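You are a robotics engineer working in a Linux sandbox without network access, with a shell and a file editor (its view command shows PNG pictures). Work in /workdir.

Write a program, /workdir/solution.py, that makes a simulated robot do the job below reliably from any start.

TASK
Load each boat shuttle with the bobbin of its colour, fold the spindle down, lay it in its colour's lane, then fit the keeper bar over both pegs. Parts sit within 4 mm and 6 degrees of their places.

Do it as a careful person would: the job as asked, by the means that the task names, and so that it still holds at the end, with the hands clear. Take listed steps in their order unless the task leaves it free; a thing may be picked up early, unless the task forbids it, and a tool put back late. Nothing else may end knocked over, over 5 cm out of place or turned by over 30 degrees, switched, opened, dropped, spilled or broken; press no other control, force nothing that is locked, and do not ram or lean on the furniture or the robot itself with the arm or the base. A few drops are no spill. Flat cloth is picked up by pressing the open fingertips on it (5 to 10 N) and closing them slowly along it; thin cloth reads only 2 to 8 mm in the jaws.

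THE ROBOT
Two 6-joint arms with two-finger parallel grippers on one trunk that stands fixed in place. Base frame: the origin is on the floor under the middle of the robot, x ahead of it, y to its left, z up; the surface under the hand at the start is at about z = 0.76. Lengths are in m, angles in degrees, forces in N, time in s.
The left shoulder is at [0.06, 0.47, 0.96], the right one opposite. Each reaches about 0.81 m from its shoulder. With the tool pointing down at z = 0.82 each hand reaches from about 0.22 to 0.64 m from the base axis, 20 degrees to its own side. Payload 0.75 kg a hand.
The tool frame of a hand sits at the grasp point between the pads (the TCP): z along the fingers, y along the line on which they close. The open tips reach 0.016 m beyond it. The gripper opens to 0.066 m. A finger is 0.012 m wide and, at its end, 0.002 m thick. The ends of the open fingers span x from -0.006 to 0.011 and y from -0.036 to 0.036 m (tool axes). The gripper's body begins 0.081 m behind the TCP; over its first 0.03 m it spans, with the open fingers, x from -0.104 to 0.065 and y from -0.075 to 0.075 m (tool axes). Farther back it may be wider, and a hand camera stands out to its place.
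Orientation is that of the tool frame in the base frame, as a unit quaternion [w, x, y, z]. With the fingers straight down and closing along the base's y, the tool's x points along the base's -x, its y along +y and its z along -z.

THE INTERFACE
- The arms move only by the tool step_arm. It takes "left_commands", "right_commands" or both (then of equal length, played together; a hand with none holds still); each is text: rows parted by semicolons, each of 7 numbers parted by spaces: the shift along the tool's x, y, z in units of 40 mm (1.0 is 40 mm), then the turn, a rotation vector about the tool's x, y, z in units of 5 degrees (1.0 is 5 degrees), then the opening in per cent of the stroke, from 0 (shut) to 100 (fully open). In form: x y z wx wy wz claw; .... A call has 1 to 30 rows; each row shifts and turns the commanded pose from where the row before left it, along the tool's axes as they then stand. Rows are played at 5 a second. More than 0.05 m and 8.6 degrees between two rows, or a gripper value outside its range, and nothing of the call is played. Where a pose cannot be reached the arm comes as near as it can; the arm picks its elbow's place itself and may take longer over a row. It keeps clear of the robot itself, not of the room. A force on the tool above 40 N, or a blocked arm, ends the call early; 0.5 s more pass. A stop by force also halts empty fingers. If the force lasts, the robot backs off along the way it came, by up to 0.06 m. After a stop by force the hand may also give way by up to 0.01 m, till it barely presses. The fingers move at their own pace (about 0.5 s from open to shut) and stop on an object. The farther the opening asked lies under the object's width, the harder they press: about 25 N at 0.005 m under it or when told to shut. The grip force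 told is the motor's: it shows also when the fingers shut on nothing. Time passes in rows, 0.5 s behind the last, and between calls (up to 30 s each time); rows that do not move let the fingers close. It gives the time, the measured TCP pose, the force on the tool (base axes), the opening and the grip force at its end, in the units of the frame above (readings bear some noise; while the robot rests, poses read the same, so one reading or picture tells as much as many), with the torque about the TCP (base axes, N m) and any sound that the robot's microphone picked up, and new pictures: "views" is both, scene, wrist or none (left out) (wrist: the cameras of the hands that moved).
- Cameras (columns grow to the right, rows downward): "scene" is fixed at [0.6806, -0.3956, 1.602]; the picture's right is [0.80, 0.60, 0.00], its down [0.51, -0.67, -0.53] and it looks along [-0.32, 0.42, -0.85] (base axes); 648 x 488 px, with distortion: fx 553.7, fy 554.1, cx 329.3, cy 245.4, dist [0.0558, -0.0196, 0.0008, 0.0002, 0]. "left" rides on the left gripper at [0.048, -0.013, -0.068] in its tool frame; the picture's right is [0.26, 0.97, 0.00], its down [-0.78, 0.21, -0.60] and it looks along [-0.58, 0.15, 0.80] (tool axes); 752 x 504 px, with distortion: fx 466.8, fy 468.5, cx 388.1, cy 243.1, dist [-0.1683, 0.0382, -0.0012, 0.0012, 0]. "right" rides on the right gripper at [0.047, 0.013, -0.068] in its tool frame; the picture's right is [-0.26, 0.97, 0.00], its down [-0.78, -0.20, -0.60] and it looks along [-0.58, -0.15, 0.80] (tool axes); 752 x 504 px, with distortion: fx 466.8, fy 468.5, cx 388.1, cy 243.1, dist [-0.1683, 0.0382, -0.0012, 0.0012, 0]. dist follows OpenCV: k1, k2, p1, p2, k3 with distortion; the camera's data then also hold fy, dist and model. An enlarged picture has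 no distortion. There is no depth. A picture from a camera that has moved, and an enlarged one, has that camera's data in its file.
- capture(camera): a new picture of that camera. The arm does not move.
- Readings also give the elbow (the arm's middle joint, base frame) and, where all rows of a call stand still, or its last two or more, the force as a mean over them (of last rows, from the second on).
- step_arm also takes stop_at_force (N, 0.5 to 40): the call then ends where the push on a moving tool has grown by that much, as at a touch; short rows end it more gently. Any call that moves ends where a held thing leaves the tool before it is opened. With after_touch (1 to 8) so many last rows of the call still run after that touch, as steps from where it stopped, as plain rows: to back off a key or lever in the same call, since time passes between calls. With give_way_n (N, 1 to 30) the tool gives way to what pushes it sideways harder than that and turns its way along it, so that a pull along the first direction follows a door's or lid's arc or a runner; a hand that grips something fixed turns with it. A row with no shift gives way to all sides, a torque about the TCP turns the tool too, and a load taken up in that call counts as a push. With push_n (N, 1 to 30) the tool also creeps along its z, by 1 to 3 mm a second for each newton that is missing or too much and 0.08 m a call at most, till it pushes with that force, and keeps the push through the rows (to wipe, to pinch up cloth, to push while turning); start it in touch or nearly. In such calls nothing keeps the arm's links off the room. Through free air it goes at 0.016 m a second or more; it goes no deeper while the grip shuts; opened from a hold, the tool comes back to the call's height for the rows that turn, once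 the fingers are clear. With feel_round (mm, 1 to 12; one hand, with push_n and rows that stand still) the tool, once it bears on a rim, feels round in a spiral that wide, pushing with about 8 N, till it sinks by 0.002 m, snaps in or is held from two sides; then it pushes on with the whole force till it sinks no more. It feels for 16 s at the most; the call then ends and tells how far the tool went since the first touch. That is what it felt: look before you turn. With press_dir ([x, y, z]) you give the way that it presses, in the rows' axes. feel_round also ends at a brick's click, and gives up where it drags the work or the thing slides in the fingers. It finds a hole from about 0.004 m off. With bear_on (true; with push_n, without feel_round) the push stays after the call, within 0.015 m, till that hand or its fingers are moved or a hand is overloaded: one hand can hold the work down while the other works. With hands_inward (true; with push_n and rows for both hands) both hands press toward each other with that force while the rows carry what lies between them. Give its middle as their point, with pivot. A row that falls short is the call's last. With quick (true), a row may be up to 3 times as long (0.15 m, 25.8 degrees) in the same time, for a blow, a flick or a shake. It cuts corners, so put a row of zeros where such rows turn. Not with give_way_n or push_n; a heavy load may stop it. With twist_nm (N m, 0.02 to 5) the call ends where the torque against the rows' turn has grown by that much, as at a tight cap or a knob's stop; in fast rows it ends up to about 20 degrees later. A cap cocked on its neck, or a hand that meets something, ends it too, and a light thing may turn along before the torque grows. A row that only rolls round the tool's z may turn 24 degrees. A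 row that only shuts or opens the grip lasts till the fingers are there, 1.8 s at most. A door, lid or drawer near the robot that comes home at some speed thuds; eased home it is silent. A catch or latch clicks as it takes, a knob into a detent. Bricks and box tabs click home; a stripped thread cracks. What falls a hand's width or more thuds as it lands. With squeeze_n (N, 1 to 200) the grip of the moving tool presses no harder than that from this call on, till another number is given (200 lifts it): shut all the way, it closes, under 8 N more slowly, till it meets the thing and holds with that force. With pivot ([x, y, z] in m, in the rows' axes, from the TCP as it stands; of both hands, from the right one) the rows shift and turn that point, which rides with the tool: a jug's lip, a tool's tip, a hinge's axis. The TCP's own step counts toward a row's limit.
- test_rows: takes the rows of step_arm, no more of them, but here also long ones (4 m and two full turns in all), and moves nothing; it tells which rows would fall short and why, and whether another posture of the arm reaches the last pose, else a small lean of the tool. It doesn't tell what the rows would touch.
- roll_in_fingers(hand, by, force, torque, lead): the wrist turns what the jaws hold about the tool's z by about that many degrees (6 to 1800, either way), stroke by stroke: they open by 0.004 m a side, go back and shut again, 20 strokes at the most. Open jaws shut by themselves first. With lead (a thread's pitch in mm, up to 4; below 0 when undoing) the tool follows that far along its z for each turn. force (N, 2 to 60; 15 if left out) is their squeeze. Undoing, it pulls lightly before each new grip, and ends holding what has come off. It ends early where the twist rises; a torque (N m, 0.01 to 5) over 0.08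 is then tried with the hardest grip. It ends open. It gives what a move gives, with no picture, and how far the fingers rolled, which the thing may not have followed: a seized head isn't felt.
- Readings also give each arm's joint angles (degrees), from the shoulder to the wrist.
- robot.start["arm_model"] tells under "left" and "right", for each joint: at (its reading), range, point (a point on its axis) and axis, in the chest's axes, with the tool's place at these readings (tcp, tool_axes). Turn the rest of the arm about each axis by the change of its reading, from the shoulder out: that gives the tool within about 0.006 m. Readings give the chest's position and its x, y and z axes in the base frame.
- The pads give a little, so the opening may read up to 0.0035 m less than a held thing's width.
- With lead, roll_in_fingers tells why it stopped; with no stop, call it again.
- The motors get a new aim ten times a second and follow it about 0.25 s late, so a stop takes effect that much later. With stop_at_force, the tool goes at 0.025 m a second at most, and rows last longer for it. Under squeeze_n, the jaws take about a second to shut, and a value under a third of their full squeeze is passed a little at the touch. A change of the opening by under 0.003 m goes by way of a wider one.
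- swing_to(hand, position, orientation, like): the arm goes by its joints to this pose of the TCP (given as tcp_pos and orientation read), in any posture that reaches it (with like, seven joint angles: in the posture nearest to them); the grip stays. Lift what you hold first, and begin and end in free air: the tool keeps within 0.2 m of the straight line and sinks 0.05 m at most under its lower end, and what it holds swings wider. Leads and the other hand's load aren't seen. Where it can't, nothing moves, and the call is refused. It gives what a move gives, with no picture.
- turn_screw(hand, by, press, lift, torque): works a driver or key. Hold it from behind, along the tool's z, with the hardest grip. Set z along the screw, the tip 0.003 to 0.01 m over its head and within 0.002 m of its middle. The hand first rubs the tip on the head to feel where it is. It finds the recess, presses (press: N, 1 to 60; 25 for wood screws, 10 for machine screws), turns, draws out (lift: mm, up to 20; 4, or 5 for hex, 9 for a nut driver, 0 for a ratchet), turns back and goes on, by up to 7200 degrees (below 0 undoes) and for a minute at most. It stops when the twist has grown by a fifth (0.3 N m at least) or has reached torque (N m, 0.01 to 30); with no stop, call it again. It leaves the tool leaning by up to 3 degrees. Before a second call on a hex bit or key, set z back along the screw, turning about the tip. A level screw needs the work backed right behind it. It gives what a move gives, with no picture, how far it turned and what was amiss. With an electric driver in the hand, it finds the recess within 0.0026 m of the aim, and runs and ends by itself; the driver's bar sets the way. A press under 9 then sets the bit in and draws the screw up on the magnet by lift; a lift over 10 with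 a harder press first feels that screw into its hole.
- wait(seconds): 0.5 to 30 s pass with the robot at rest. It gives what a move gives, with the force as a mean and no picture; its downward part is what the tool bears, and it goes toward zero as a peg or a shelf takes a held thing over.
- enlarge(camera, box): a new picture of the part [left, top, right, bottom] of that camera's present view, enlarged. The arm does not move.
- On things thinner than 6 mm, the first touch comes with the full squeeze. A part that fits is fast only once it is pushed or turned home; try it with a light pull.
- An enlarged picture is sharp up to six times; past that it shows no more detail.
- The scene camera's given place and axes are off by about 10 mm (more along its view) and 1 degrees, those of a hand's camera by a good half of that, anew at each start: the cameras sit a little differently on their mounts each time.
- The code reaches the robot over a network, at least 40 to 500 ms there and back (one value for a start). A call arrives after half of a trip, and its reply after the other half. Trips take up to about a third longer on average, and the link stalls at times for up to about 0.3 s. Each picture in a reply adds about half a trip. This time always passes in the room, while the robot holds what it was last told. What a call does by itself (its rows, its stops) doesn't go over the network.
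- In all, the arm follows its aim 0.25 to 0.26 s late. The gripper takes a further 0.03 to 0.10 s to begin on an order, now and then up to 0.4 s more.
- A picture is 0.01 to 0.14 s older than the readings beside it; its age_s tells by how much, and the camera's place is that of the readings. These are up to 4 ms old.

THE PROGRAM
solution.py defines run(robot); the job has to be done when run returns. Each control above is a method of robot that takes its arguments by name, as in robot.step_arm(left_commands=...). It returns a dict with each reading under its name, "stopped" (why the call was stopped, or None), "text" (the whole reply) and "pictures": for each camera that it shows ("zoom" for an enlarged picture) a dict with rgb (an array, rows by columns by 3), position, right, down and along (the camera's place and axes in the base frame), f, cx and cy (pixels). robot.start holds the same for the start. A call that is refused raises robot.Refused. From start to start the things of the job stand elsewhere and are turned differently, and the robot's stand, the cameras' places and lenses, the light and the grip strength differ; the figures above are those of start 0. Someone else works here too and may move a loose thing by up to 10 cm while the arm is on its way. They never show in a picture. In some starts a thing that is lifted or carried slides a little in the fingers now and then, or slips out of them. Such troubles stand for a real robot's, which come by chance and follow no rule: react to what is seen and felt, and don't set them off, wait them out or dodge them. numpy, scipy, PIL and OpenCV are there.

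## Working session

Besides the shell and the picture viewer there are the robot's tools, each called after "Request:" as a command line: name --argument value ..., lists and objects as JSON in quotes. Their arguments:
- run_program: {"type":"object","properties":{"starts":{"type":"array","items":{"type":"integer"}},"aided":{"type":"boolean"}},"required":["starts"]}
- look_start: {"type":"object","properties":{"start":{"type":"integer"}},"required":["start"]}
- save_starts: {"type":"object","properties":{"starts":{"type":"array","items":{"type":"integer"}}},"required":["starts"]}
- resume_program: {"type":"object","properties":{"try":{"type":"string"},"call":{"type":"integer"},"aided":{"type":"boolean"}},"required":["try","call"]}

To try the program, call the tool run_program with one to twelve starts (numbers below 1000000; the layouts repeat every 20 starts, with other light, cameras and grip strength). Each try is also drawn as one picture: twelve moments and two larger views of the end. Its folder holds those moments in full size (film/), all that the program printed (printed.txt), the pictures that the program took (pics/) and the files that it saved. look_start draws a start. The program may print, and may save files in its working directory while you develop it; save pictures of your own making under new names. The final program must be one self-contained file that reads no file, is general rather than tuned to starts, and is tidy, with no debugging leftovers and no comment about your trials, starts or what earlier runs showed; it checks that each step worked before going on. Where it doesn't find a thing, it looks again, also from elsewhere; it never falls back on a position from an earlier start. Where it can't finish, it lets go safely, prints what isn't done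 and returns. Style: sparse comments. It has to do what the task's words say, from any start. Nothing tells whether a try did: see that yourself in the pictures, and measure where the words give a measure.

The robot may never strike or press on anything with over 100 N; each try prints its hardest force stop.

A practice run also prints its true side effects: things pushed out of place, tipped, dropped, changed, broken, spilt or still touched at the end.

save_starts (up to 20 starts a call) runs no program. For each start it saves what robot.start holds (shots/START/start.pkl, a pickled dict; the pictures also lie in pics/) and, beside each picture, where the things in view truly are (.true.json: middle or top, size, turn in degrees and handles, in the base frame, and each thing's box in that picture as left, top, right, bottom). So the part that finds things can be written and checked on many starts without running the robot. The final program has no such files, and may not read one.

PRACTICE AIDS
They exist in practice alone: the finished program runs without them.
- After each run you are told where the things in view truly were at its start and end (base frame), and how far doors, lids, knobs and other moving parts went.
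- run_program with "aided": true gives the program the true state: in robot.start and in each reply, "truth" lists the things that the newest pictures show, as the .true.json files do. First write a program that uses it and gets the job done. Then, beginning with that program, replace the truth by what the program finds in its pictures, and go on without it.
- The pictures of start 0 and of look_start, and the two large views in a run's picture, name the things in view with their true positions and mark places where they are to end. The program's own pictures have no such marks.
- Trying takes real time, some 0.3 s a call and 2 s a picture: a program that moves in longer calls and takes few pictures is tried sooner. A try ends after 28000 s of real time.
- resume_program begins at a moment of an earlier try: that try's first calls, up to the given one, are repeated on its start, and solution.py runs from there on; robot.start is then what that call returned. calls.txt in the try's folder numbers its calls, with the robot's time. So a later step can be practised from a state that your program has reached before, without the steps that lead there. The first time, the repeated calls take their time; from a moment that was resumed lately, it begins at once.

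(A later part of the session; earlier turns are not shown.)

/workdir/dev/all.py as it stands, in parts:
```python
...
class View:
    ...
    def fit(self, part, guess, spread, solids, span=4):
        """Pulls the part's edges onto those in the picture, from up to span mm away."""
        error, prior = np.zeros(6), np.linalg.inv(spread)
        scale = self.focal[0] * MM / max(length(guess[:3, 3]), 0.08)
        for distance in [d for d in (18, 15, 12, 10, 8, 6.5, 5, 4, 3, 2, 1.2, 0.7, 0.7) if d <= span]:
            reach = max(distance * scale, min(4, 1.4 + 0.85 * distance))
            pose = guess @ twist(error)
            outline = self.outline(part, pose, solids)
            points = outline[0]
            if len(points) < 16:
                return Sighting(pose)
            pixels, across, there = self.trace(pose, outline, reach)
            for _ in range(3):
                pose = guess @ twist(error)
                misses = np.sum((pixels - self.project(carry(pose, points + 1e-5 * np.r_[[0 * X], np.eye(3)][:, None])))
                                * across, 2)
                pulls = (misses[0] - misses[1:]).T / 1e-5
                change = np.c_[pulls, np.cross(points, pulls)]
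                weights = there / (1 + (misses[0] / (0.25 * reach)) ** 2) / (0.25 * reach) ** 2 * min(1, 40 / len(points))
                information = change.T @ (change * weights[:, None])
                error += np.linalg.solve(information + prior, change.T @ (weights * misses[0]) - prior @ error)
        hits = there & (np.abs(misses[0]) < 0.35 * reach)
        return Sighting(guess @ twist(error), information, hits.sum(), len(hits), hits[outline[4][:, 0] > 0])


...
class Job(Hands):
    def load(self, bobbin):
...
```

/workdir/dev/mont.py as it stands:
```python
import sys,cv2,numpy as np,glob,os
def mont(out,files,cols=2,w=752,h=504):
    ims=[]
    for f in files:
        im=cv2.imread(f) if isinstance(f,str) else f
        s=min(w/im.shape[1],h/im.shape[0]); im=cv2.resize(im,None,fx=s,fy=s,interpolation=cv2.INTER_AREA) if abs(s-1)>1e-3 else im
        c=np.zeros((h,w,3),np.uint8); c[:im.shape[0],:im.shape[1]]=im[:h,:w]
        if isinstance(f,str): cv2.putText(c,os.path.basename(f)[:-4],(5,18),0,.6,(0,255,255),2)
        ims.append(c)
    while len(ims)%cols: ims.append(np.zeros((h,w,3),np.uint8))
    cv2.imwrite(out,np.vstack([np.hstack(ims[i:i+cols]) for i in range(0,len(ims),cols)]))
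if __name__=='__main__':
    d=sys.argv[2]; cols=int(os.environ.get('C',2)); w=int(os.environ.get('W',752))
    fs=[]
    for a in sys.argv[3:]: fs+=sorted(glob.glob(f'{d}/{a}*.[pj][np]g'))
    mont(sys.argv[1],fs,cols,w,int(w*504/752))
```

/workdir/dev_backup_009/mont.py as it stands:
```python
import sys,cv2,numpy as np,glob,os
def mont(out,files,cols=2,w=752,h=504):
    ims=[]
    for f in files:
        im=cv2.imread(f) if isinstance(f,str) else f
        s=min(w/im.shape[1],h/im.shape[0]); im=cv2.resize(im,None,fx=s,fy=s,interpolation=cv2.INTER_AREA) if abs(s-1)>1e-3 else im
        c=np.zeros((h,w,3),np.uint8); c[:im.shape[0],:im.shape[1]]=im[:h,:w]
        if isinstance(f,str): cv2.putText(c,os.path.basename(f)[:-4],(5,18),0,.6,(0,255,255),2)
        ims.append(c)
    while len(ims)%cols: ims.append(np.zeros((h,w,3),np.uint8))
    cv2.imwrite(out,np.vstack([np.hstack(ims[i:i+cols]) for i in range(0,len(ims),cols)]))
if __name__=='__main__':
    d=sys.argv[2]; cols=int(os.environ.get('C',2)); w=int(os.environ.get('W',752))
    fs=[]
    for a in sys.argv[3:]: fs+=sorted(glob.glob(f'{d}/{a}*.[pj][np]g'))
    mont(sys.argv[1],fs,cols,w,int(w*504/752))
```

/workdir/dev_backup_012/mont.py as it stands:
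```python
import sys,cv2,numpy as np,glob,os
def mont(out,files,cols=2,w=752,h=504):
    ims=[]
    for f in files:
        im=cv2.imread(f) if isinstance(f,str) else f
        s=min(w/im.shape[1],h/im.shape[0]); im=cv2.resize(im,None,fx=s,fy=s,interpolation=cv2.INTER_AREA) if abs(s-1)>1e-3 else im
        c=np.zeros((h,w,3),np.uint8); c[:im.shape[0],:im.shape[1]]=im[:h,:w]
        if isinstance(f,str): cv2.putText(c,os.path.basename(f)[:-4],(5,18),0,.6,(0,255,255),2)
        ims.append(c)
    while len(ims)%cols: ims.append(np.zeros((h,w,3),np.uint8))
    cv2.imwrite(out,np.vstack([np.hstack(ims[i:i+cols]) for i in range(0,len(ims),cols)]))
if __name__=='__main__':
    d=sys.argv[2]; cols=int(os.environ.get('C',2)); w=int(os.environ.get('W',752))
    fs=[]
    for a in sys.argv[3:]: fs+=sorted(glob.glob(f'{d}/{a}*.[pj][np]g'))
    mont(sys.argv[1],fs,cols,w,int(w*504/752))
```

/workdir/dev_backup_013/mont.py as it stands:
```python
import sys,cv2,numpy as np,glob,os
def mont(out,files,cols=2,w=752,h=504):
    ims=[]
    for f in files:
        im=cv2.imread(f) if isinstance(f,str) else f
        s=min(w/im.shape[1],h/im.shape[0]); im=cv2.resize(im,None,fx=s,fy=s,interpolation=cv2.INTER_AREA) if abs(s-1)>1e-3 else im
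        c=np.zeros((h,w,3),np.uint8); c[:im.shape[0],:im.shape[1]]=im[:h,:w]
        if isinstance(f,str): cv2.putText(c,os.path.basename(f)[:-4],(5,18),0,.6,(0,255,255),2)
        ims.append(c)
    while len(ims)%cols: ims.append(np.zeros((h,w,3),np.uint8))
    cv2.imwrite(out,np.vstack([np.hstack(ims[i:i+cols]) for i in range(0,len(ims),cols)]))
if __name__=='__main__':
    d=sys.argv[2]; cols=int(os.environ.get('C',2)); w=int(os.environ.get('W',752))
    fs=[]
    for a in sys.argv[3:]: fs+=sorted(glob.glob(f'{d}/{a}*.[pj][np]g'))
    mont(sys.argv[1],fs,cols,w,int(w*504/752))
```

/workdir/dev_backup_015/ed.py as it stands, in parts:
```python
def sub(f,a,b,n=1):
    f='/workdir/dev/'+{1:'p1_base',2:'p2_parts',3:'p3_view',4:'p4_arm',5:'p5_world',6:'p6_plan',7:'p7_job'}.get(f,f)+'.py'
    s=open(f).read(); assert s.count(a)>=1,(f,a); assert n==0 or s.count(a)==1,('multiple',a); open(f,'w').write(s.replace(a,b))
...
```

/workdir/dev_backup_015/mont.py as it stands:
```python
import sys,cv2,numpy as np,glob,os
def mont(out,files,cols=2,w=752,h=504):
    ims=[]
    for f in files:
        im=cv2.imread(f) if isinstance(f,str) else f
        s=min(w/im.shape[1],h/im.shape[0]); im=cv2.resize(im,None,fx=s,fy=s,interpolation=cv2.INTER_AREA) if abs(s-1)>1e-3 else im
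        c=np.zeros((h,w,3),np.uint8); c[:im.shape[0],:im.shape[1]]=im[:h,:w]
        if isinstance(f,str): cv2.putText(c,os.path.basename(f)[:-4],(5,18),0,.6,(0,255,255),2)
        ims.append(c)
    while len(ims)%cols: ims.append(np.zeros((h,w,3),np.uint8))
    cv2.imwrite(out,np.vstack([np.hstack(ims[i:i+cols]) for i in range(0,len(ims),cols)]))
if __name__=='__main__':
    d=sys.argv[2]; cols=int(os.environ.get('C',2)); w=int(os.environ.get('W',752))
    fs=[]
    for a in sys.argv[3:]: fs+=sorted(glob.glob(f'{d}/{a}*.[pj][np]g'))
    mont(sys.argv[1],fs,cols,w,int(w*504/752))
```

```bash
cd /workdir; cat dev/p8_steps.py dev/dbg.py; cat dev/t17.py dev/t18.py dev/t16.py dev/sm.sh dev/ed.py
```

```text
# ---------------------------------------------------------------- the job

Step = namedtuple("Step", "action part words")


class Job(Hands):
    def load(self, bobbin):
        world, arm = self.world, self.left
        spindle, shuttle = world.spindles[bobbin.colour], world.shuttles[bobbin.colour]
        self.find_upright(shuttle)
        if spindle.missed:
            world.inspect(shuttle, spindle)
            self.look_across(shuttle, carry(shuttle.pose, np.array([-35, 0, 55]) * MM), shuttle, spindle)
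            note("gauged", spindle.angle)
        seat = self.take(bobbin, shuttle, [spindle.local @ seat for seat in spindle.seats()], 95)

        def at(depth):
            return shuttle.pose @ seat @ shift(z=spindle.tip - spindle.collar - depth) @ inverse(bobbin.local)

        self.approach(arm, lambda: at(-20), shuttle, bobbin)
        arm.go(at(-5))
        self.watch(arm, shuttle, bobbin)
        mouth = [bobbin.local[:3, 3]]
        arm.settle(at(-3), 1, mouth)
        arm.creep(at(7), mouth, free=False)
        for depth in (7, 25, 55, 84):
            if depth > 7:
                arm.go(at(depth), pace=8, free=False)
            note("depth", depth, arm.miss(at(depth), mouth), arm.reply["left_contact_force"])
            if arm.miss(at(depth), mouth)[0, 2] > 5.5:
                raise Setback(f"the {bobbin.name} does not slide on")
        world.inspect(shuttle, bobbin)
        if length(arm.miss(at(84), mouth))[0] > 6 or shuttle.missed:
            raise Setback(f"the {bobbin.name} missed its spindle")
        self.release(arm, bobbin, spindle)
        world.thread(bobbin, spindle, shift(z=spindle.collar))
        spindle.loosen(spindle.free_play / 4)
        self.find(shuttle, bobbin)
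        note("seat", bobbin.local[:3, 3] / MM, spindle.angle)

    def fold(self, spindle):
        world, arm = self.world, self.left
        bobbin, shuttle = world.bobbins[spindle.colour], world.shuttles[spindle.colour]
        self.find_upright(shuttle)
        self.find(shuttle, bobbin)
        self.park(but=arm)
        around, start = Surroundings(world, arm, [shuttle]), spindle.angle

        def touch(angle, hold, off=0):
            """Tool pose with the leading corner of the fingertips on the bobbin's back."""
            corner = (shuttle.hinge @ spin(Y * angle * DEG) @ shift(-9.5 - off, 0, 78))[:3, 3]
            return shuttle.pose @ frame(corner) @ hold

        holds = [(abs(tilt) / 4, spin(-Y * tilt * DEG) @ shift(-6, 0, 16) @ half @ pointing(0))
                 for tilt in (0, 15, -15, 30, -30) for half in HALF_TURNS]
        cost, hold = min(((penalty + self.cost(around, touch(start, hold, 14), 7, 35) + self.cost(around, touch(90, hold), 7, 35), hold)
                          for penalty, hold in holds), key=lambda option: option[0])
        if np.isinf(cost):
            raise Setback(f"the {spindle.name} is out of reach")
        arm.open_to(7)
        self.approach(arm, lambda: raised(touch(start, hold, 14), 35), shuttle, bobbin)
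        arm.go(touch(start, hold, 12))
        arm.settle(touch(start, hold, 12), 2, tries=2)
        for end in (30, 65, 93 if start < 75 else 184 - start):
            if end > start:
                arm.go(*[touch(angle, hold) for angle in np.linspace(start, end, 5)], pace=8, free=False)
                spindle.set_angle(min(end, 90), 15)
                if end < 90:
                    world.inspect(shuttle, bobbin)
                start = end
                note("fold", end, spindle.angle, arm.miss(touch(end, hold), [0 * X]), arm.reply["left_contact_force"])
        arm.go(raised(arm.tool.pose, 60))
        self.find(shuttle, bobbin)
        note("folded", spindle.angle, bobbin.local[:3, 3] / MM)

    def lay(self, shuttle):
        world, arm, rack = self.world, self.left, self.world.rack
        others = [carry(p.pose, p.solids) for p in world.loose if p.found and p is not rack and not p.rides_on(shuttle)]
        if room(carry(rack.pose @ rack.seats(shuttle)[0], shuttle.skin), np.concatenate([NOTHING, *others])) < 0:
            raise Setback(f"something lies in the {shuttle.colour} lane")
        seat = self.take(shuttle, rack, rack.seats(shuttle), 50)

        def at(aside, height, lean=1):
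            """With lean, one corner of the hull hangs lowest; aside is the shift towards that corner."""
            return (rack.pose @ seat @ shift(aside, aside, height) @ spin(lean * DEG * np.array([-9, 1.6, 0]))
                    @ inverse(shuttle.local))

        self.approach(arm, lambda: at(0, 45, 0), rack, shuttle)
        arm.go(at(-2.5, 16))
        self.watch(arm, rack, shuttle)
        ends = carry(shuttle.local, np.array([(-70, 0, 0), (70, 0, 0)]) * MM)
        arm.settle(at(-2.5, 13), 1.3, ends, tries=3)
        for stage in ((-2.5, 7), (2, 7), (2, 3, 0.3), (0.5, -0.5, 0)):
            if len(stage) == 2:
                arm.creep(at(*stage), ends, free=False)
            else:
                arm.go(at(*stage), pace=5, free=False)
            note("stage", stage, untwist(inverse(rack.pose @ seat) @ shuttle.pose) / np.repeat([MM, DEG], 3), arm.reply["left_contact_force"])
        world.inspect(rack, shuttle)
        note("held", untwist(inverse(rack.pose @ seat) @ shuttle.pose) / np.repeat([MM, DEG], 3))
        self.release(arm, shuttle, rack)
        world.glance(arm, rack, shuttle)
        self.find(rack, shuttle)
        note("laid", untwist(inverse(seat) @ shuttle.local) / np.repeat([MM, DEG], 3))

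    def fit_bar(self, bar):
        world, arm, rack = self.world, self.left, self.world.rack
        seat = self.take(bar, rack, rack.seats(bar), 50)

        def at(height):
            return rack.pose @ shift(z=height) @ seat @ inverse(bar.local)

        self.approach(arm, lambda: at(38), rack, bar)
        arm.go(at(26))
        self.watch(arm, rack, bar)
        holes = carry(bar.local, np.outer(rack.pegs, X) * MM)
        arm.settle(at(24), 0.9, holes)
        arm.creep(at(14), holes, free=False)
        for height in (14, 0.5):
            if height < 14:
                arm.go(at(height), pace=5, free=False)
            note("height", height, arm.miss(at(height), holes).ravel(), arm.reply["left_contact_force"])
            if arm.miss(at(height), holes)[:, 2].mean() > 5:
                raise Setback("the bar does not slide over the pegs")
        self.release(arm, bar, rack)
        world.thread(bar, rack, seat)
        world.glance(arm, rack, bar)
        self.find(rack, bar)
        note("bar", untwist(inverse(seat) @ bar.local) / np.repeat([MM, DEG], 3))

    def approach(self, arm, tool, *parts):
        """Travels to the pose that tool() gives, again if the parts turn out to lie elsewhere."""
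        for _ in range(3):
            planned = tool()
            self.travel(arm, planned)
            self.watch(arm, *parts)
            if length(gap(tool(), planned)[:3]) < 12 * MM and length(gap(tool(), planned)[3:]) < 10 * DEG:
                return
        raise Setback(f"the {parts[0].name} does not stay put")

    # ------------------------------------------------------------ what is done

    def undone(self):
        """The next step for each colour, and for the bar."""
        world, steps = self.world, []
        for colour in COLOURS:
            bobbin, spindle, shuttle = world.bobbins[colour], world.spindles[colour], world.shuttles[colour]
            if shuttle.quarter:
                steps.append(Step(self.turn_up, shuttle, f"turn the {shuttle.name} upright"))
            elif bobbin.parent is not spindle:
                steps.append(Step(self.load, bobbin, f"load the {shuttle.name}"))
            elif spindle.angle < 86.5:
                steps.append(Step(self.fold, spindle, f"fold the {spindle.name} down"))
            elif not world.is_seated(shuttle):
                steps.append(Step(self.lay, shuttle, f"lay the {shuttle.name} in its lane"))
        if world.bar.quarter:
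            steps.append(Step(self.turn_up, world.bar, "turn the keeper bar upright"))
        elif not world.is_seated(world.bar):
            steps.append(Step(self.fit_bar, world.bar, "fit the keeper bar"))
        return steps

    def next_step(self, tries):
        """What is in a hand comes first and the bar last; a step that keeps failing waits for the others.
        Things are taken in an order in which none is carried over the others."""
        def rank(step):
            towards = self.world.rack.pose[:3, 3] if step.action == self.lay else self.left.linkage.pivots[1]
            return (not self.world.holder(step.part), tries[step] // 2,
                    (self.turn_up, self.fold, self.load, self.lay, self.fit_bar).index(step.action),
                    length(step.part.pose[:3, 3] - towards))

        steps = self.undone()
        if not steps or steps[-1].part is not self.world.bar:
            return None
        return min([step for step in steps[:-1] or steps if tries[step] < TRIES], key=rank, default=None)

    def perform(self, step):
        for arm in self.world.arms:
            if self.world.load_of(arm) not in (None, step.part):
                self.put_away(arm)
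        step.action(step.part)

    def attempt(self, action, *arguments):
        try:
            action(*arguments)
            return True
        except (Setback, self.robot.Refused) as trouble:
            print(f"Setback: {trouble}")
            return False

    def survey(self):
        """With the hands out of the way, looks at all parts."""
        world = self.world
        self.park()
        seen = world.scan(*world.loose)
        for group in (world.shuttles.values(), [world.bar, *world.bobbins.values()]):
            parts = [part for part in (world.rack, *group) if part.found]
            seen |= world.inspect(*parts) if parts else {}
        self.find(*[part for part in world.loose if part not in seen])

    def work(self):
        world, tries = self.world, Counter()
        self.attempt(self.survey)
        for arm in (self.right, self.left):
            self.attempt(self.calibrate, arm)
        while step := self.next_step(tries):
            self.whim = 8 * max(tries[step] - 1, 0)
            tries[step] += 1
            if not self.attempt(self.perform, step):
                any(self.attempt(self.recover) for _ in range(2))
            if not self.next_step(tries):
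                for arm in world.arms:
                    any(not world.load_of(arm) or self.attempt(self.put_away, arm) for _ in range(3))
                self.attempt(self.survey)
        words = [step.words for step in self.undone()]
        print("Not done: " + "; ".join(words) if words else "All three shuttles are loaded and laid, and the bar is fitted.")


def run(robot):
    Job(robot).work()


# ================= development wrapper
import pickle, time, traceback, os
np.set_printoptions(precision=2, suppress=True, linewidth=220)
_log = open('log.txt', 'w'); _S = dict(n=0, clock=0, pic=0, truth={}, t0=time.process_time()); _rec = []
def note(*a): print('%3d %5.0f' % (_S['n'], _S['clock']), *a, file=_log, flush=True)
def _overlay(world, view):
    im = np.ascontiguousarray((view.rgb ** .8 * 255).astype('u1')[:, :, ::-1]); ci = inverse(view.camera.pose)
    for p in world.parts:
        if not p.found: continue
        so = carry(ci, np.concatenate([carry(o.pose, o.solids) for o in world.parts if o.found and o is not p] + [world.arm_solids(view.camera)]))
        pose = ci @ p.pose; o = view.outline(p, pose, so)
        if len(o[0]) == 0: continue
        reach = max(2, .7 * view.focal[0] * MM / max(length(pose[:3, 3]), .08))
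        px, ac, th = view.trace(pose, o, reach); uv = view.project(carry(pose, o[0])); hit = th & (np.abs(((px - uv) * ac).sum(1)) < .35 * reach)
        for (u, v), h in zip(uv, hit): cv2.circle(im, (int(round(u)), int(round(v))), 1, (0, 255, 0) if h else (0, 0, 255), -1)
    return im
class _Robot:
    def __init__(s, r): s.r = r; s.start = r.start; s.Refused = r.Refused; _rec.append(('start', {}, r.start))
    def __getattr__(s, name):
        def call(**kw):
            out = getattr(s.r, name)(**kw); _S['n'] += 1; _S['clock'] = out.get('clock', _S['clock'])
            _rec.append((name, kw, {k: v for k, v in out.items() if k != 'pictures'}))
            if out.get('stopped'): note('STOPPED', out['stopped'])
            for line in out.get('text', '').splitlines():
                if any(w in line.lower() for w in ('sound', 'thud', 'click', 'short', 'heard')): note('TEXT', line[:200])
            return out
        return call
_snaps = {}
def _snap(w, wanted=(), witnessed=()):
    nodes = w.belief.nodes; keys = ('local', 'offsets', 'angles', 'placed', 'missed', 'losses', 'quarter', 'play')
    _snaps[_S['n']] = dict(cov=w.belief.covariance.copy(), nodes=[({k: v for k, v in vars(n).items() if k in keys}, n.parent and nodes.index(n.parent)) for n in nodes],
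        openings=[a.opening for a in w.arms], fixtures=list(w.fixtures), bench=list(w.bench), upset=w.upset, tans=[list(v) for v in w.tans.values()], wanted=[nodes.index(p) for p in wanted],
        witnessed={nodes.index(p): dict(vars(witnessed[p])) for p in witnessed})
_study = World.study
def study(self, picture, camera, wanted=(), *a, **k):
    _S['seen'] = []; _sightings.clear(); _snap(self, wanted, *a)
    before = {p.name: p.pose for p in self.parts if p.found}
    r = _study(self, picture, camera, wanted, *a, **k); _S['pic'] += 1
    cam = 'scene' if camera is self.scene_camera else 'left' if camera is self.arms[0].camera else 'right'
    note('  pic', cam, ' '.join(_S['seen']), *[('MISS:' if p.missed else 'hid:') + ''.join(w[:2] for w in p.name.split()) for p in wanted if p not in r])
    os.makedirs('ov', exist_ok=True)
    cv2.imwrite('ov/%03d_%s.jpg' % (_S['n'], cam), _overlay(self, View(picture, camera, self.arm_solids(camera))), [1, 88])
    return r
World.study = study
_accept = World.accept
def accept(self, camera, part, sighting, wanted, witness, seen):
    _S['obs'] = None; new = _S.get('loose') == 'NEW'; _S['loose'] = 'NEW' if new else ''; r = _accept(self, camera, part, sighting, wanted, witness, seen)
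    if r and (wanted or _S['loose']): _S['seen'].append(_S['obs'] + ('W' if witness and '!' in _S['loose'] else ''))
    elif not r: _S['seen'].append('rej:%s[%d/%d%s]' % (''.join(w[:2] for w in part.name.split()), sighting.hits, round(sighting.hits / max(sighting.share, 1e-9)), _S['loose']))
    _S['loose'] = ''
    return r
World.accept = accept
_observe = Belief.observe
def observe(self, node, origin, seen, weight):
    e = self.relation(node, origin)[0]; chi = _surprise(self, node, origin, seen, weight); d = untwist(inverse(e) @ seen); b = _sightings.get(id(seen)) or Sighting(seen)
    _S['obs'] = '%s[%d/%d x%.0f%s %.1fmm %.1fd]' % (''.join(w[:2] for w in node.name.split()), b.hits, round(b.hits / max(b.share, 1e-9)), chi, _S['loose'], length(d[:3]) / MM, length(d[3:]) / DEG)
    _observe(self, node, origin, seen, weight)
Belief.observe = observe
_surprise = Belief.surprise
def surprise(self, *a):
    c = _surprise(self, *a)
    if c >= 30: _S['loose'] += '!%d' % c
    return c
Belief.surprise = surprise
_discover = World.discover
def discover(self, *a): _S['loose'] = 'NEW'; _discover(self, *a); a[0].quarter and note('OVERTURNED', a[0].name, a[0].quarter)
World.discover = discover
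_sightings = {}; _sinit = Sighting.__init__
def sinit(self, *a, **k): _sinit(self, *a, **k); _sightings[id(self.pose)] = self
Sighting.__init__ = sinit
def _wrap(cls, name):
    f = getattr(cls, name)
    def g(self, *a, **k):
        note(name, *[getattr(x, 'name', getattr(x, 'side', x)) for x in a if isinstance(x, (str, Part, Arm))])
        try: return f(self, *a, **k)
        except Setback as e:
            if not hasattr(e, 'told'): e.told = 1; note('SETBACK', name, e)
            raise
    setattr(cls, name, g)
for _n in 'load fold lay fit_bar survey'.split(): _wrap(Job, _n)
for _n in 'pick pass_over set_down recover turn_up'.split(): _wrap(Hands, _n)
_best_seat = Hands.best_seat
def best_seat(self, arm, part, base, seats, lift):
    around = Surroundings(self.world, arm); costs = [self.cost(around, base.pose @ seat @ inverse(part.local), part.width + 5, lift) for seat in seats]
    if np.isinf(min(costs)):
        note('INFEASIBLE', carry(inverse(part.local), (0, 0, .016)) / MM, base.pose[:3, 3])
        for seat in seats[:4]:
            T = base.pose @ seat @ inverse(part.local); q = arm.posture(T)
            note('   ', T[:3, 3], T[:3, 0], q if q is None else (q / DEG, around.clearance(q, part.width + 5), arm.linkage.solve(raised(T, lift), q) is None))
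    return _best_seat(self, arm, part, base, seats, lift)
Hands.best_seat = best_seat
_attempt = Job.attempt
def attempt(self, action, *a):
    def act(*a):
        try: action(*a)
        except self.robot.Refused as e: note('REFUSED', e); raise
    if _S['n'] > 900: raise KeyError('too many calls')
    return _attempt(self, act, *a)
Job.attempt = attempt
_settle = Arm.settle
def settle(self, goal, tolerance, points=((0, 0, 0),), *a, **k):
    n = _S['n']; _settle(self, goal, tolerance, points, *a, **k); note('  settle', _S['n'] - n, self.miss(goal, points).ravel())
Arm.settle = settle
_grip = Arm.grip
def grip(self, *a, **k):
    _grip(self, *a, **k); note('  grip', a, '->', round(self.opening, 1), self.reply[self.side + '_finger_force'], 'tilt %.0f' % np.degrees(np.arccos(-self.tool.pose[2, 2])), 'q', np.round(self.angles / DEG))
Arm.grip = grip
_run = run
def run(robot):
    try: _run(_Robot(robot))
    except Exception:
        note(traceback.format_exc()); print(traceback.format_exc()[-300:])
    note('END cpu %.0f pics %d' % (time.process_time() - _S['t0'], _S['pic']))
    pickle.dump(_rec, open('rec.pkl', 'wb')); pickle.dump(_snaps, open('snaps.pkl', 'wb'))
# restudy pictures from a snapshot on (arm state from snapshots is not carried): t17.py RUN n n ...
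from lib import *
ims=[]
for a in sys.argv[1:]:
    run,n=a.split(':'); w,pic,cam,wanted,wit=restore(run,int(n)); before={p:p.pose for p in wanted}; t=time.time()
    seen=w.study(pic,cam,wanted,wit)
    print(a,'%.1fs'%(time.time()-t),*['%s %d %.2f %s %s'%(p.name,seen[p].hits,seen[p].share,seen[p].holed,untwist(inverse(before[p])@p.pose)/np.repeat([MM,DEG],3)) if p in seen else p.name+' no' for p in wanted])
    ims.append(overlay(w,View(pic,cam,w.arm_solids(cam)),arms=False))
mont('/workdir/v/a.png',ims,3,620,415)
# regression over snapshots: t18.py 'run glob' part tag [oldtag]
from lib import *
from multiprocessing import Pool
pat,what,tag,*old=sys.argv[1:]
def one(run):
    S=pickle.load(open(f'/workdir/runs/{run}/snaps.pkl','rb')); out={}; w=None
    for n,s in S.items():
        if w is None: w=restore(run,n)[0]; idx=[i for i,p in enumerate(w.belief.nodes) if what in getattr(p,'name','')]
        if not set(idx)&set(s['wanted']) or len(s['wanted'])>3: continue
        w,pic,cam,wanted,wit=restore(run,n); ps=[p for p in wanted if what in p.name]
        seen=w.study(pic,cam,wanted,wit)
        for p in ps: out[run,n,p.name]=(cam is w.scene_camera,bool(w.holder(p)),*((seen[p].hits,seen[p].share,seen[p].holed) if p in seen else (0,0,False)),p.local)
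    return out
runs=sorted(os.path.basename(d) for d in glob.glob('/workdir/runs/'+pat))
with Pool(2) as P: R={k:v for o in P.map(one,runs) for k,v in o.items()}
pickle.dump(R,open(f'/tmp/reg_{tag}.pkl','wb'))
for T,D in [(tag,R)]+[(o,pickle.load(open(f'/tmp/reg_{o}.pkl','rb'))) for o in old]:
    for sc,held in itertools.product((1,0),(0,1)):
        v=np.array([x[2:5] for x in D.values() if x[:2]==(sc,held)],float).reshape(-1,3)
        if len(v): print(T,'scene' if sc else 'hand','held' if held else 'free',len(v),'seen',(v[:,0]>0).sum(),'hits %.1f share %.3f holed %d'%(v[:,0].mean(),v[v[:,0]>0,1].mean(),v[:,2].sum()))
for o in old:
    D=pickle.load(open(f'/tmp/reg_{o}.pkl','rb'))
    for k in R:
        if k in D and (length(R[k][5][:3,3]-D[k][5][:3,3])>2.5*MM or (R[k][2]>0)!=(D[k][2]>0)): print(k,'scene' if R[k][0] else 'hand','held'*R[k][1],'old %d %.2f %s'%D[k][2:5],'new %d %.2f %s'%R[k][2:5],untwist(inverse(D[k][5])@R[k][5])/np.repeat([MM,DEG],3))
# why no grasp: t16.py RUN n part
from lib import *
run,n,what=sys.argv[1:4]; h,pic,cam,wanted,wit=restore(run,int(n),Job); w=h.world; w.study(pic,cam,wanted,wit); p=[q for q in w.parts if q.name==what][0]
print(p.pose[:3,3],p.pose[:3,2]); sp=w.spindles[p.colour]; print('spindle',sp.angle,sp.pose[:3,3])
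for arm in w.arms: arm.linkage.angles=arm.posture(h.berths[arm]); arm.linkage.correct(np.zeros(6))
for arm in w.arms:
    around=Surroundings(w,arm,[p]); why=Counter(); ok=[]
    for pen,g in p.grasps():
        T=p.pose@g
        if T[2,2]>-.3: continue
        q=arm.posture(T)
        if q is None: why['ik']+=1; continue
        f,b=around.clearance(q,p.opening)
        if f<.5: why['fingers']+=1
        elif b<4: why['body']+=1
        elif np.isinf(h.cost(around,T,p.opening,50)): why['ways']+=1
        else: ok.append(g)
    print(arm.side,dict(why),len(ok))
    for g in ok[:8]:
        print('  tilt %.0f'%np.degrees(np.arccos(-(p.pose@g)[2,2])),'spindle',min(h.cost(around,sp.pose@s@g,28,95) if g[2,2]<0 else h.cost(around,sp.pose@s@p.ends[1]@g,28,95) for s in sp.seats()),min(h.cost(around,sp.pose@s@g,28,95) for s in sp.seats()),'rack',min([h.cost(around,w.rack.pose@s@g,28,40) for s in h.rack_spots(p)],default=None))
#!/bin/sh
# summary of runs: sm.sh 010
for d in /workdir/runs/$1_*; do echo "== $(basename $d) $(tail -1 $d/log.txt)"; grep -E 'SETBACK|STOPPED|REFUSED|TEXT|Error' $d/log.txt | cut -c1-170 | head -${2:-12}; done
def sub(f,a,b,n=1):
    f='/workdir/dev/'+{1:'p1_base',2:'p2_parts',3:'p3_view',4:'p4_arm',5:'p5_world',6:'p6_plan',7:'p7_job'}.get(f,f)+'.py'
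    s=open(f).read(); assert s.count(a)>=1,(f,a); assert n==0 or s.count(a)==1,('multiple',a); open(f,'w').write(s.replace(a,b))
def between(f,a,b,new):
    f='/workdir/dev/'+{1:'p1_base',2:'p2_parts',3:'p3_view',4:'p4_arm',5:'p5_world',6:'p6_plan',7:'p7_job'}.get(f,f)+'.py'
    s=open(f).read(); assert s.count(a)==1,(s.count(a),a); i=s.index(a); j=s.index(b,i+1) if b else len(s); open(f,'w').write(s[:i]+new+s[j:])
```

```bash
cd /workdir/dev; cat lib.py; ls /tmp/reg_* 2>/dev/null; sed -n '/^2[2-6][0-9] /p' ../runs/017_start55/log.txt | cut -c1-200 | head -30; python3 t17.py 017_start55:240 017_start55:243
```

```text
import sys,glob,pickle,json,time,os
sys.path.insert(0,'/workdir/dev')
os.environ.setdefault('OMP_NUM_THREADS','1'); os.environ.setdefault('OPENBLAS_NUM_THREADS','1')
exec(compile(''.join(open(f).read() for f in sorted(glob.glob('/workdir/dev/p[0-9]_*.py'))),'/workdir/dev/all.py','exec'))
open('/workdir/dev/all.py','w').write(''.join(open(f).read() for f in sorted(glob.glob('/workdir/dev/p[0-9]_*.py'))))
np.set_printoptions(precision=2,suppress=True,linewidth=220)
from mont import mont
class Fake:
    def __init__(s,start): s.start=start
def true_poses(things):
    out={}
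    for t in things:
        n=t['name']; w=n.split()
        k=w[0]+' shuttle' if 'boat' in n else 'rack' if 'rack' in n else 'bar' if 'keeper' in n else w[0]+' bobbin' if 'bobbin' in n else None
        if k: out[k]=frame([*t['centre'][:2],t['foot_top_z'][0]],turn(Z*t['yaw']*DEG))
    return out
def overlay(world,view,parts=None,arms=True):
    im=np.ascontiguousarray((view.rgb**.8*255).astype('u1')[:,:,::-1]); ci=inverse(view.camera.pose)
    if arms:
        for s in carry(ci,world.arm_solids(view.camera)):
            for a,b in itertools.combinations(range(8),2):
                if bin(a^b).count('1')==1:
                    P=np.linspace(s[a],s[b],12); ok=P[:,2]>.01
                    if ok.sum()>1: cv2.polylines(im,[view.project(P[ok]).round().astype('i4')],False,(255,200,0),1)
    for p in parts or world.parts:
        if not p.found: continue
        so=carry(ci,np.concatenate([carry(o.pose,o.solids) for o in world.parts if o.found and o is not p]+[world.arm_solids(view.camera)]))
        pose=ci@p.pose; o=view.outline(p,pose,so)
        if len(o[0])==0: continue
        sc=view.focal[0]*MM/max(length(pose[:3,3]),.08); reach=max(2,.7*sc)
        px,ac,th=view.trace(pose,o,reach); uv=view.project(carry(pose,o[0])); hit=th&(np.abs(((px-uv)*ac).sum(1))<.35*reach)
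        for (u,v),h in zip(uv,hit): cv2.circle(im,(int(round(u)),int(round(v))),1,(0,255,0) if h else (0,0,255),-1)
    return im
def restore(run,n,cls=None):
    """world (or Hands) as it stood before picture n was studied; gives world, picture, camera, wanted, witnessed"""
    from replay import Replay,pictures
    R=Replay(run); h=cls(R) if cls else None; w=h.world if h else World(R); s=pickle.load(open(f'/workdir/runs/{run}/snaps.pkl','rb'))[n]; nodes=w.belief.nodes
    w.belief.covariance=s['cov'].copy()
    for node,(d,p) in zip(nodes,s['nodes']): vars(node).update(d); node.parent=None if p is None else nodes[p]
    for a,o in zip(w.arms,s['openings']): a.opening=o
    w.fixtures,w.bench,w.upset=s['fixtures'],s['bench'],s['upset']; w.tans=dict(zip(w.tans,s['tans']))
    (k,pic),=pictures(run,n).items(); cam={'left':w.arms[0].camera,'right':w.arms[1].camera}.get(k,w.scene_camera); wit={}
    for i,d in s['witnessed'].items(): wit[nodes[i]]=Sighting(d['pose']); vars(wit[nodes[i]]).update(d)
    return h or w,pic,cam,[nodes[i] for i in s['wanted']],wit
/tmp/reg_a.pkl
/tmp/reg_b.pkl
/tmp/reg_c.pkl
/tmp/reg_d.pkl
/tmp/reg_sa.pkl
/tmp/reg_sb.pkl
220   440   pic left yebo[40/42 x7 1.0mm 0.5d]
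220   440   settle 0 [-0.09 -0.98 -0.83]
221   442   grip (0,) -> 19.8 29.1 tilt 20 q [ 33.  47.  74. -12.  76. -35.]
223   444   pic left yebo[32/34 x2 2.0mm 0.3d]
226   458   pic scene yesh[101/122 x0 0.1mm 0.1d] yebo[82/82 x15 2.8mm 0.6d]
227   459   pic left yebo[28/29 x13 1.8mm 0.6d] hid:yesh
229   461   pic scene yesh[103/122 x0 0.1mm 0.1d] yebo[82/82 x5 1.4mm 0.3d]
230   462   pic left yebo[27/29 x10 1.7mm 0.4d] hid:yesh
231   464   settle 1 [ 0.24 -0.18 -0.88]
232   465 depth 7 [[ 1.27 -1.64  0.23]] [-5.3, 4.2, 1.6]
233   466 depth 25 [[ 0.27 -0.21 -0.78]] [-2.4, 2.1, 1.8]
234   468 depth 55 [[-0.01 -0.68 -0.7 ]] [0.3, 0.1, 2.4]
235   469 depth 84 [[ 2.79 -2.6   0.37]] [-2.9, 2.1, 2.4]
236   469   pic scene yesh[68/112 x1NEW 0.2mm 0.7d] yebo[76/77 x1 0.4mm 0.1d]
237   472   grip (29,) -> 28.8 0.1 tilt 70 q [ 41.  43.  93. -54.  95. 144.]
239   474   pic scene yesh[73/111 x1 0.2mm 0.1d] yebo[80/82 x5 1.3mm 0.4d]
239   474 seat [-0.83  0.51 12.58] -0.25563298074324126
239   474 fold yellow spindle
240   474   pic scene yesh[71/112 x0 0.1mm 0.1d]
241   474   pic scene yesh[75/112 x0 0.1mm 0.1d] yebo[80/82 x0 0.1mm 0.0d]
243   484   pic scene yebo[57/57 x1 1.4mm 0.1d] MISS:yesh
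244   487   pic left yebo[38/52 x2 0.5mm 0.1d] MISS:yesh
244   487 SETBACK fold the yellow shuttle is not where it was
244   487 recover
247   493   pic scene ra[215/238 x9 0.9mm 0.1d] yesh[111/111 x12 0.7mm 0.1d] tesh[110/126 x10 0.5mm 1.6d] push[107/126 x9 0.4mm 1.6d] yebo[78/82 x13 1.0mm 0.2d] tebo[34/42 x16 1.2mm 0.2d] pubo[36/46 x
247   493 fold yellow spindle
248   493   pic scene yesh[73/112 x0 0.1mm 0.1d]
249   493   pic scene yesh[77/112 x0 0.1mm 0.1d] yebo[82/83 x0 0.3mm 0.0d]
251   501   pic scene yebo[57/60 x0 0.8mm 0.0d] MISS:yesh
252   503   pic left yebo[32/45 x1 0.3mm 0.1d] MISS:yesh
017_start55:240 1.3s yellow shuttle 71 0.63 False [-0.01  0.03 -0.02 -0.01  0.02  0.01]
017_start55:243 0.9s yellow shuttle no yellow bobbin 57 1.00 False [-0.05 -0.08  0.13  0.    0.02  0.01]
```

```bash
cd /workdir/dev; python3 - <<'E'
from ed import *
sub(3,"(18, 15, 12, 10, 8, 6.5, 5, 4, 3, 2, 1.2, 0.7, 0.7) if d <= span]:\n            reach = max(distance * scale, min(4, 1.4 + 0.85 * distance))",
      "(18, 15, 12, 10, 8, 6.5, 5, 4, 3, 2, 1.2, 0.7, 0.7) if d <= span]:\n            reach = max((distance + 0.4) * scale, min(4, 1.4 + 0.85 * distance))")
E
python3 t17.py 017_start55:240 017_start55:243 017_start55:244 017_start55:251 017_start55:252
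```

```text
017_start55:240 0.4s yellow shuttle 99 0.88 False [-0.02  0.    0.01  0.   -0.   -0.01]
017_start55:243 0.4s yellow shuttle 94 0.84 False [-0.06 -0.04  0.06  0.02  0.   -0.  ] yellow bobbin 57 1.00 False [-0.04 -0.06  0.08 -0.    0.01 -0.  ]
017_start55:244 1.0s yellow shuttle no yellow bobbin 44 0.85 False [ 0.04  0.09 -0.14 -0.02  0.01 -0.01]
017_start55:251 1.4s yellow shuttle 88 0.79 False [ 0.   -0.01 -0.   -0.    0.   -0.  ] yellow bobbin 58 0.95 False [ 0.01 -0.01  0.    0.    0.   -0.  ]
017_start55:252 0.9s yellow shuttle no yellow bobbin 37 0.82 False [ 0.03  0.04 -0.06  0.    0.   -0.  ]
```

View /workdir/v/a.png

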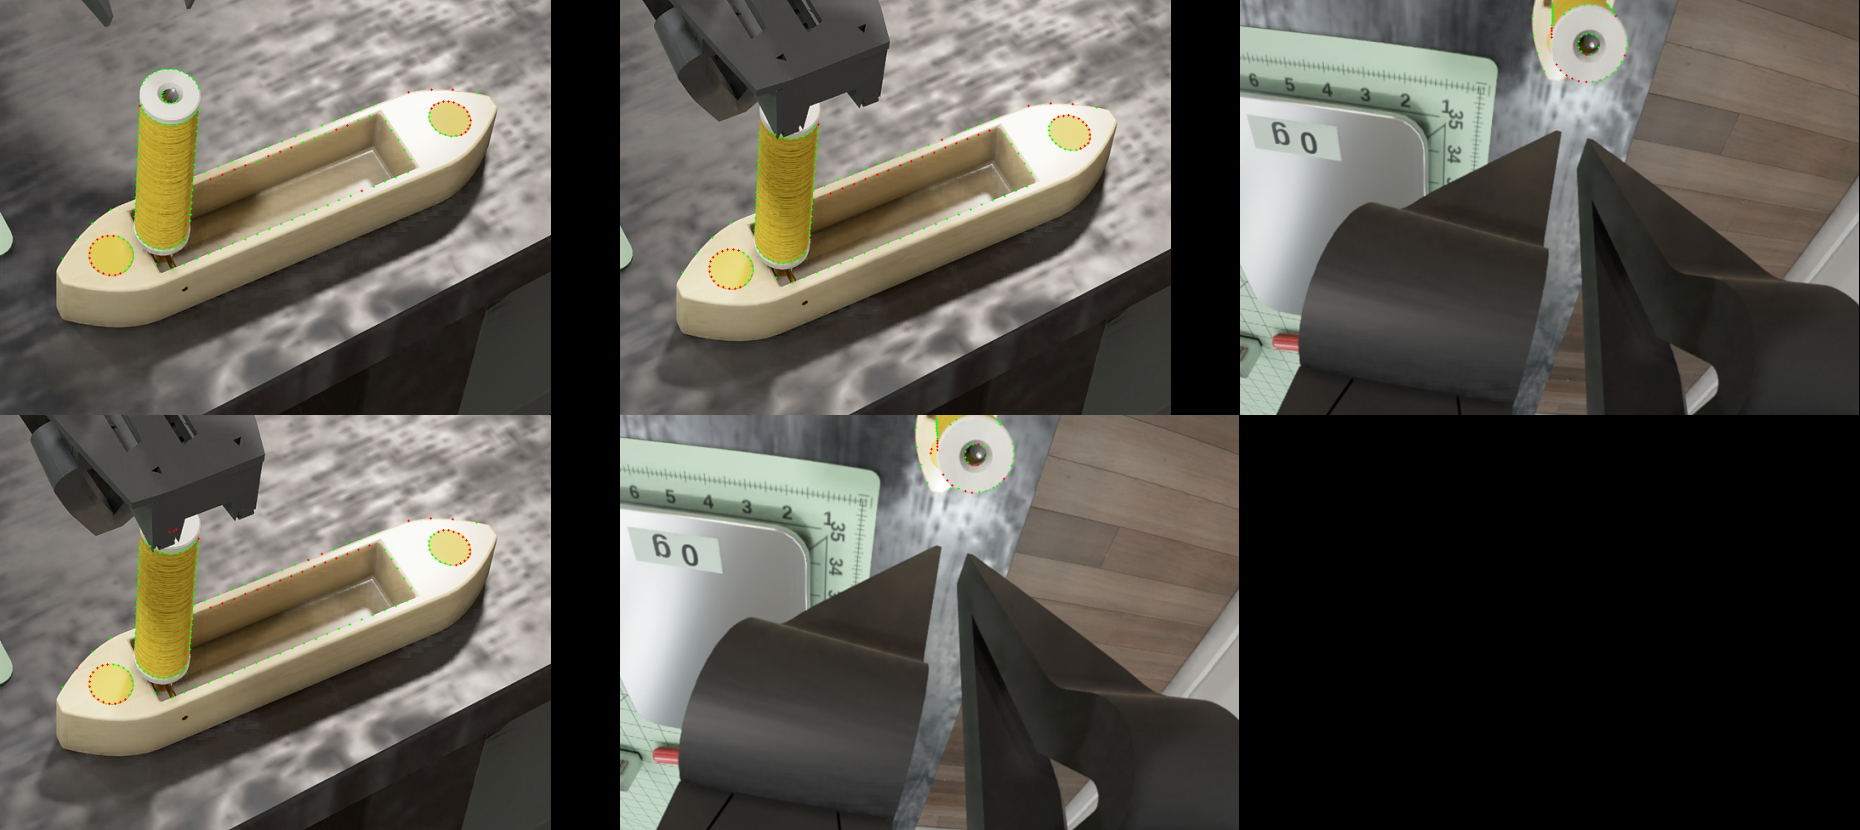

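```bash
cd /workdir/dev; python3 - <<'E'
import pickle,glob
for f in sorted(glob.glob('/tmp/reg_*.pkl')):
    R=pickle.load(open(f,'rb')); print(f,len(R),{k[0][:3] for k in R},{k[2].split()[-1] for k in R})
E
cat t11.py; time python3 t18.py '016_*' shuttle sc sb | cut -c1-200
```

```text
/tmp/reg_a.pkl 143 {'016'} {'bar'}
/tmp/reg_b.pkl 143 {'016'} {'bar'}
/tmp/reg_c.pkl 143 {'016'} {'bar'}
/tmp/reg_d.pkl 143 {'016'} {'bar'}
/tmp/reg_sa.pkl 746 {'016'} {'shuttle'}
/tmp/reg_sb.pkl 746 {'016'} {'shuttle'}
# first discovery on the first scan of recorded runs; errors relative to the rack
from lib import *
from replay import Replay,pictures,index
from multiprocessing import Pool
def one(run):
    R=Replay(run); w=World(R); n=min(n for n in index(run) if R.rec[n][0]=='capture')
    for name,kw,r in R.rec[:n+1][::-1]:
        if 'left_tcp_pos' in r:
            for a in w.arms: a.read(r)
            break
    tr=true_poses(R.rec[n][2].get('truth') or [])
    if 'rack' not in tr: return run+' no truth',None
    pic=pictures(run,n)['scene']; t=time.time(); seen=w.study(pic,w.scene_camera,w.loose); s=''
    if w.rack not in seen: return run+' NO RACK',overlay(w,View(pic,w.scene_camera,w.arm_solids(w.scene_camera)),arms=False)
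    fix=tr['rack']@inverse(w.rack.pose); fix=fix if fix[0,0]>0 else tr['rack']@spin(Z*np.pi)@inverse(w.rack.pose)
    for p in w.loose[1:]:
        k=p.name[0]+p.name[-2]
        if p in seen and p.name in tr:
            g=gap(tr[p.name],fix@p.pose)
            if length(g[:3])>7*MM or seen[p].share<.8: s+=' %s(%.0f,%.0f,%.0f;%.2f)'%(k,*g[:3]/MM,seen[p].share)
        elif p.name in tr: s+=' %s[MISS]'%k
    return (run+s if s else ''),overlay(w,View(pic,w.scene_camera,w.arm_solids(w.scene_camera)),arms=False)
runs=sys.argv[1:] or sorted({os.path.basename(d).split('_')[1]:os.path.basename(d) for d in sorted(glob.glob('/workdir/runs/0[1-9]?_*')) if os.path.exists(d+'/rec.pkl')}.values())
with Pool(2) as P: out=P.map(one,runs)
print(len(runs)); print('\n'.join(o[0] for o in out if o[0]))
mont('/workdir/v/a.png',[o[1] for o in out if o[0] and o[1] is not None][:6],3,648,488)
sc scene free 493 seen 479 hits 101.5 share 0.980 holed 0
sc scene held 97 seen 88 hits 64.8 share 0.984 holed 0
sc hand free 236 seen 159 hits 66.3 share 0.966 holed 0
sc hand held 105 seen 100 hits 88.7 share 0.939 holed 0
sb scene free 393 seen 378 hits 95.4 share 0.934 holed 0
sb scene held 78 seen 70 hits 58.0 share 0.987 holed 0
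sb hand free 190 seen 129 hits 65.2 share 0.925 holed 0
sb hand held 85 seen 81 hits 84.0 share 0.868 holed 0
('016_start53', 192, 'teal shuttle') scene  old 0 0.00 False new 108 0.86 False [ -40.01 -119.11  -55.84  -14.03   -0.16   13.44]
('016_start56', 78, 'yellow shuttle') scene  old 0 0.00 False new 30 0.91 False [-1.87  0.67  0.01  0.01 -0.01  1.97]
('016_start56', 94, 'yellow shuttle') scene  old 0 0.00 False new 19 0.61 False [-0.2  -0.01  0.1   0.01 -0.13  0.02]
real	5m20.295s
user	8m39.124s
sys	0m7.405s
```

```bash
cd /workdir/dev; python3 t17.py 016_start53:192 016_start56:78 016_start56:94; time python3 t18.py '016_*' bar e d | cut -c1-200
```

```text
016_start53:192 1.9s teal shuttle no
016_start56:78 0.2s yellow shuttle no yellow bobbin no
016_start56:94 0.9s yellow shuttle 19 0.61 False [-0.2  -0.    0.1   0.01 -0.13  0.02] yellow bobbin no
e scene free 39 seen 38 hits 95.8 share 0.925 holed 29
e scene held 25 seen 24 hits 56.6 share 0.874 holed 24
e hand free 39 seen 39 hits 66.4 share 0.945 holed 29
e hand held 40 seen 36 hits 49.5 share 0.959 holed 27
d scene free 39 seen 38 hits 93.7 share 0.906 holed 28
d scene held 25 seen 24 hits 55.2 share 0.858 holed 24
d hand free 39 seen 39 hits 63.1 share 0.900 holed 28
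d hand held 40 seen 36 hits 47.1 share 0.916 holed 23
('016_start41', 295, 'bar') hand  old 67 0.92 True new 66 0.92 True [ 3.35 -5.62  2.5   0.02 -0.31 -0.64]
('016_start56', 379, 'bar') hand held old 60 0.81 False new 59 0.86 True [ 7.67  1.5   5.1  -0.16 -1.13  0.35]
('016_start56', 382, 'bar') hand held old 55 0.80 True new 71 0.96 True [-9.94 -1.83 -5.71  0.2   0.93 -0.26]
('016_start56', 396, 'bar') hand held old 55 0.77 False new 60 0.86 True [-3.11 -0.04 -0.05 -0.09 -0.41 -0.17]
real	1m13.369s
user	1m49.102s
sys	0m1.867s
```

View /workdir/v/a.png

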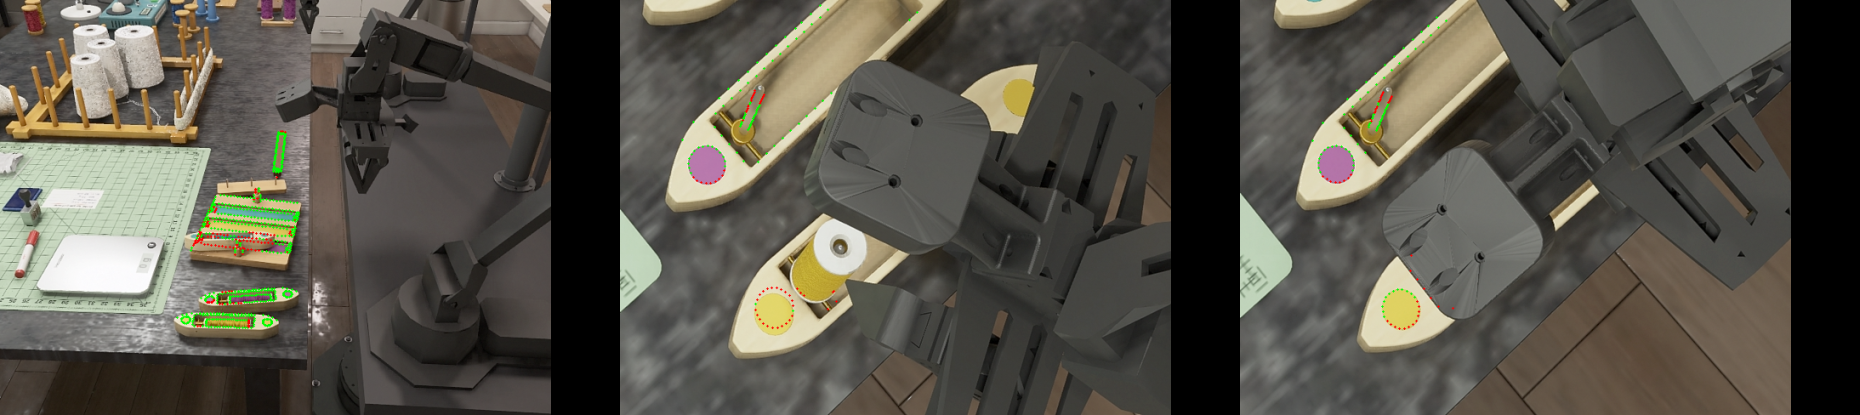

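```bash
cd /workdir/dev; sed -i 's/reach = max(2, .7 \* view/reach = max(2, 1.1 * view/' dbg.py; sed -i 's/reach=max(2,.7\*sc)/reach=max(2,1.1*sc)/' lib.py
grep -n -B3 -m1 'no grasp' ../runs/017_start57/log.txt | cut -c1-200; grep -n -B3 -m1 'no grasp' ../runs/017_start59/log.txt | cut -c1-200; cat stress.py
```

```text
92-110   200   pic scene tebo[39/50 x1NEW 5.8mm 1.3d]
93-110   200 pass_over teal bobbin
94-110   200 pick right teal bobbin rack
95:111   209 SETBACK pick the right hand finds no grasp on the teal bobbin
55- 71   152   pic scene yebo[76/79 x14 0.7mm 0.6d]
56- 71   152 pass_over yellow bobbin
57- 71   152 pick right yellow bobbin rack
58: 72   159 SETBACK pick the right hand finds no grasp on the yellow bobbin

# ================= dev only: lets go of one carried thing on its way
_play = Arm.play; _travel = Hands.travel; _D = dict(armed=False, done=False, count=0)
def travel(self, arm, tool):
    part = self.world.load_of(arm)
    if 'rng' not in _D:
        r = _D['rng'] = np.random.default_rng(int(abs(self.robot.start['pictures']['scene']['position'][0]) * 1e7))
        _D['kind'] = r.choice(KINDS); _D['nth'] = r.integers(0, 2 if _D['kind'] == 'Bar' else 3); _D['share'] = r.uniform(.15, .95)
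    if part is not None and type(part).__name__ == _D['kind'] and not _D['done']:
        _D['armed'] = _D['count'] == _D['nth']; _D['count'] += 1
    _travel(self, arm, tool)
Hands.travel = travel
def play(self, aims, views='none'):
    if _D['armed'] and len(aims) > 3:
        _D['armed'] = False; _D['done'] = True; k = max(1, int(len(aims) * _D['share'])); _play(self, aims[:k]); note('LET GO', _D['kind'], self.tool.pose[:3, 3])
        self.claw = 100; _play(self, aims[k - 1:k] * 2); self.claw = 0; aims = aims[k - 1:k] * 2 + aims[k:]
    _play(self, aims, views)
Arm.play = play
KINDS = ['Shuttle', 'Shuttle', 'Bobbin', 'Bobbin', 'Bar']
```

```bash
cd /workdir/dev; python3 t16.py 017_start57 110 'teal bobbin'; python3 t16.py 017_start59 71 'yellow bobbin'; C=2 W=620 python3 mont.py ../v/a.png ../runs/017_start57/ov 110; cp ../v/a.png ../v/b.png;  C=2 W=620 python3 mont.py ../v/a.png ../runs/017_start59/ov 071; python3 -c "
import cv2,numpy as np
a,b=cv2.imread('../v/b.png'),cv2.imread('../v/a.png'); cv2.imwrite('../v/a.png',np.hstack([a[:,:620],b[:,:620]]))"
```

```text
[0.53 0.1  0.78] [-0.05 -1.    0.05]
spindle 0.055181588206617393 [0.51 0.23 0.78]
left {'ik': 165, 'fingers': 33, 'body': 7} 2
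  tilt 23 spindle 11.867327758664505 inf rack inf
  tilt 23 spindle 11.890927559456006 inf rack inf
right {'ik': 169, 'fingers': 34, 'body': 4} 0
[0.51 0.08 0.77] [ 0.14 -0.99 -0.01]
spindle 0.08989878134963239 [0.57 0.38 0.78]
left {'ik': 153, 'fingers': 63} 0
right {'ik': 184, 'fingers': 32} 0
```

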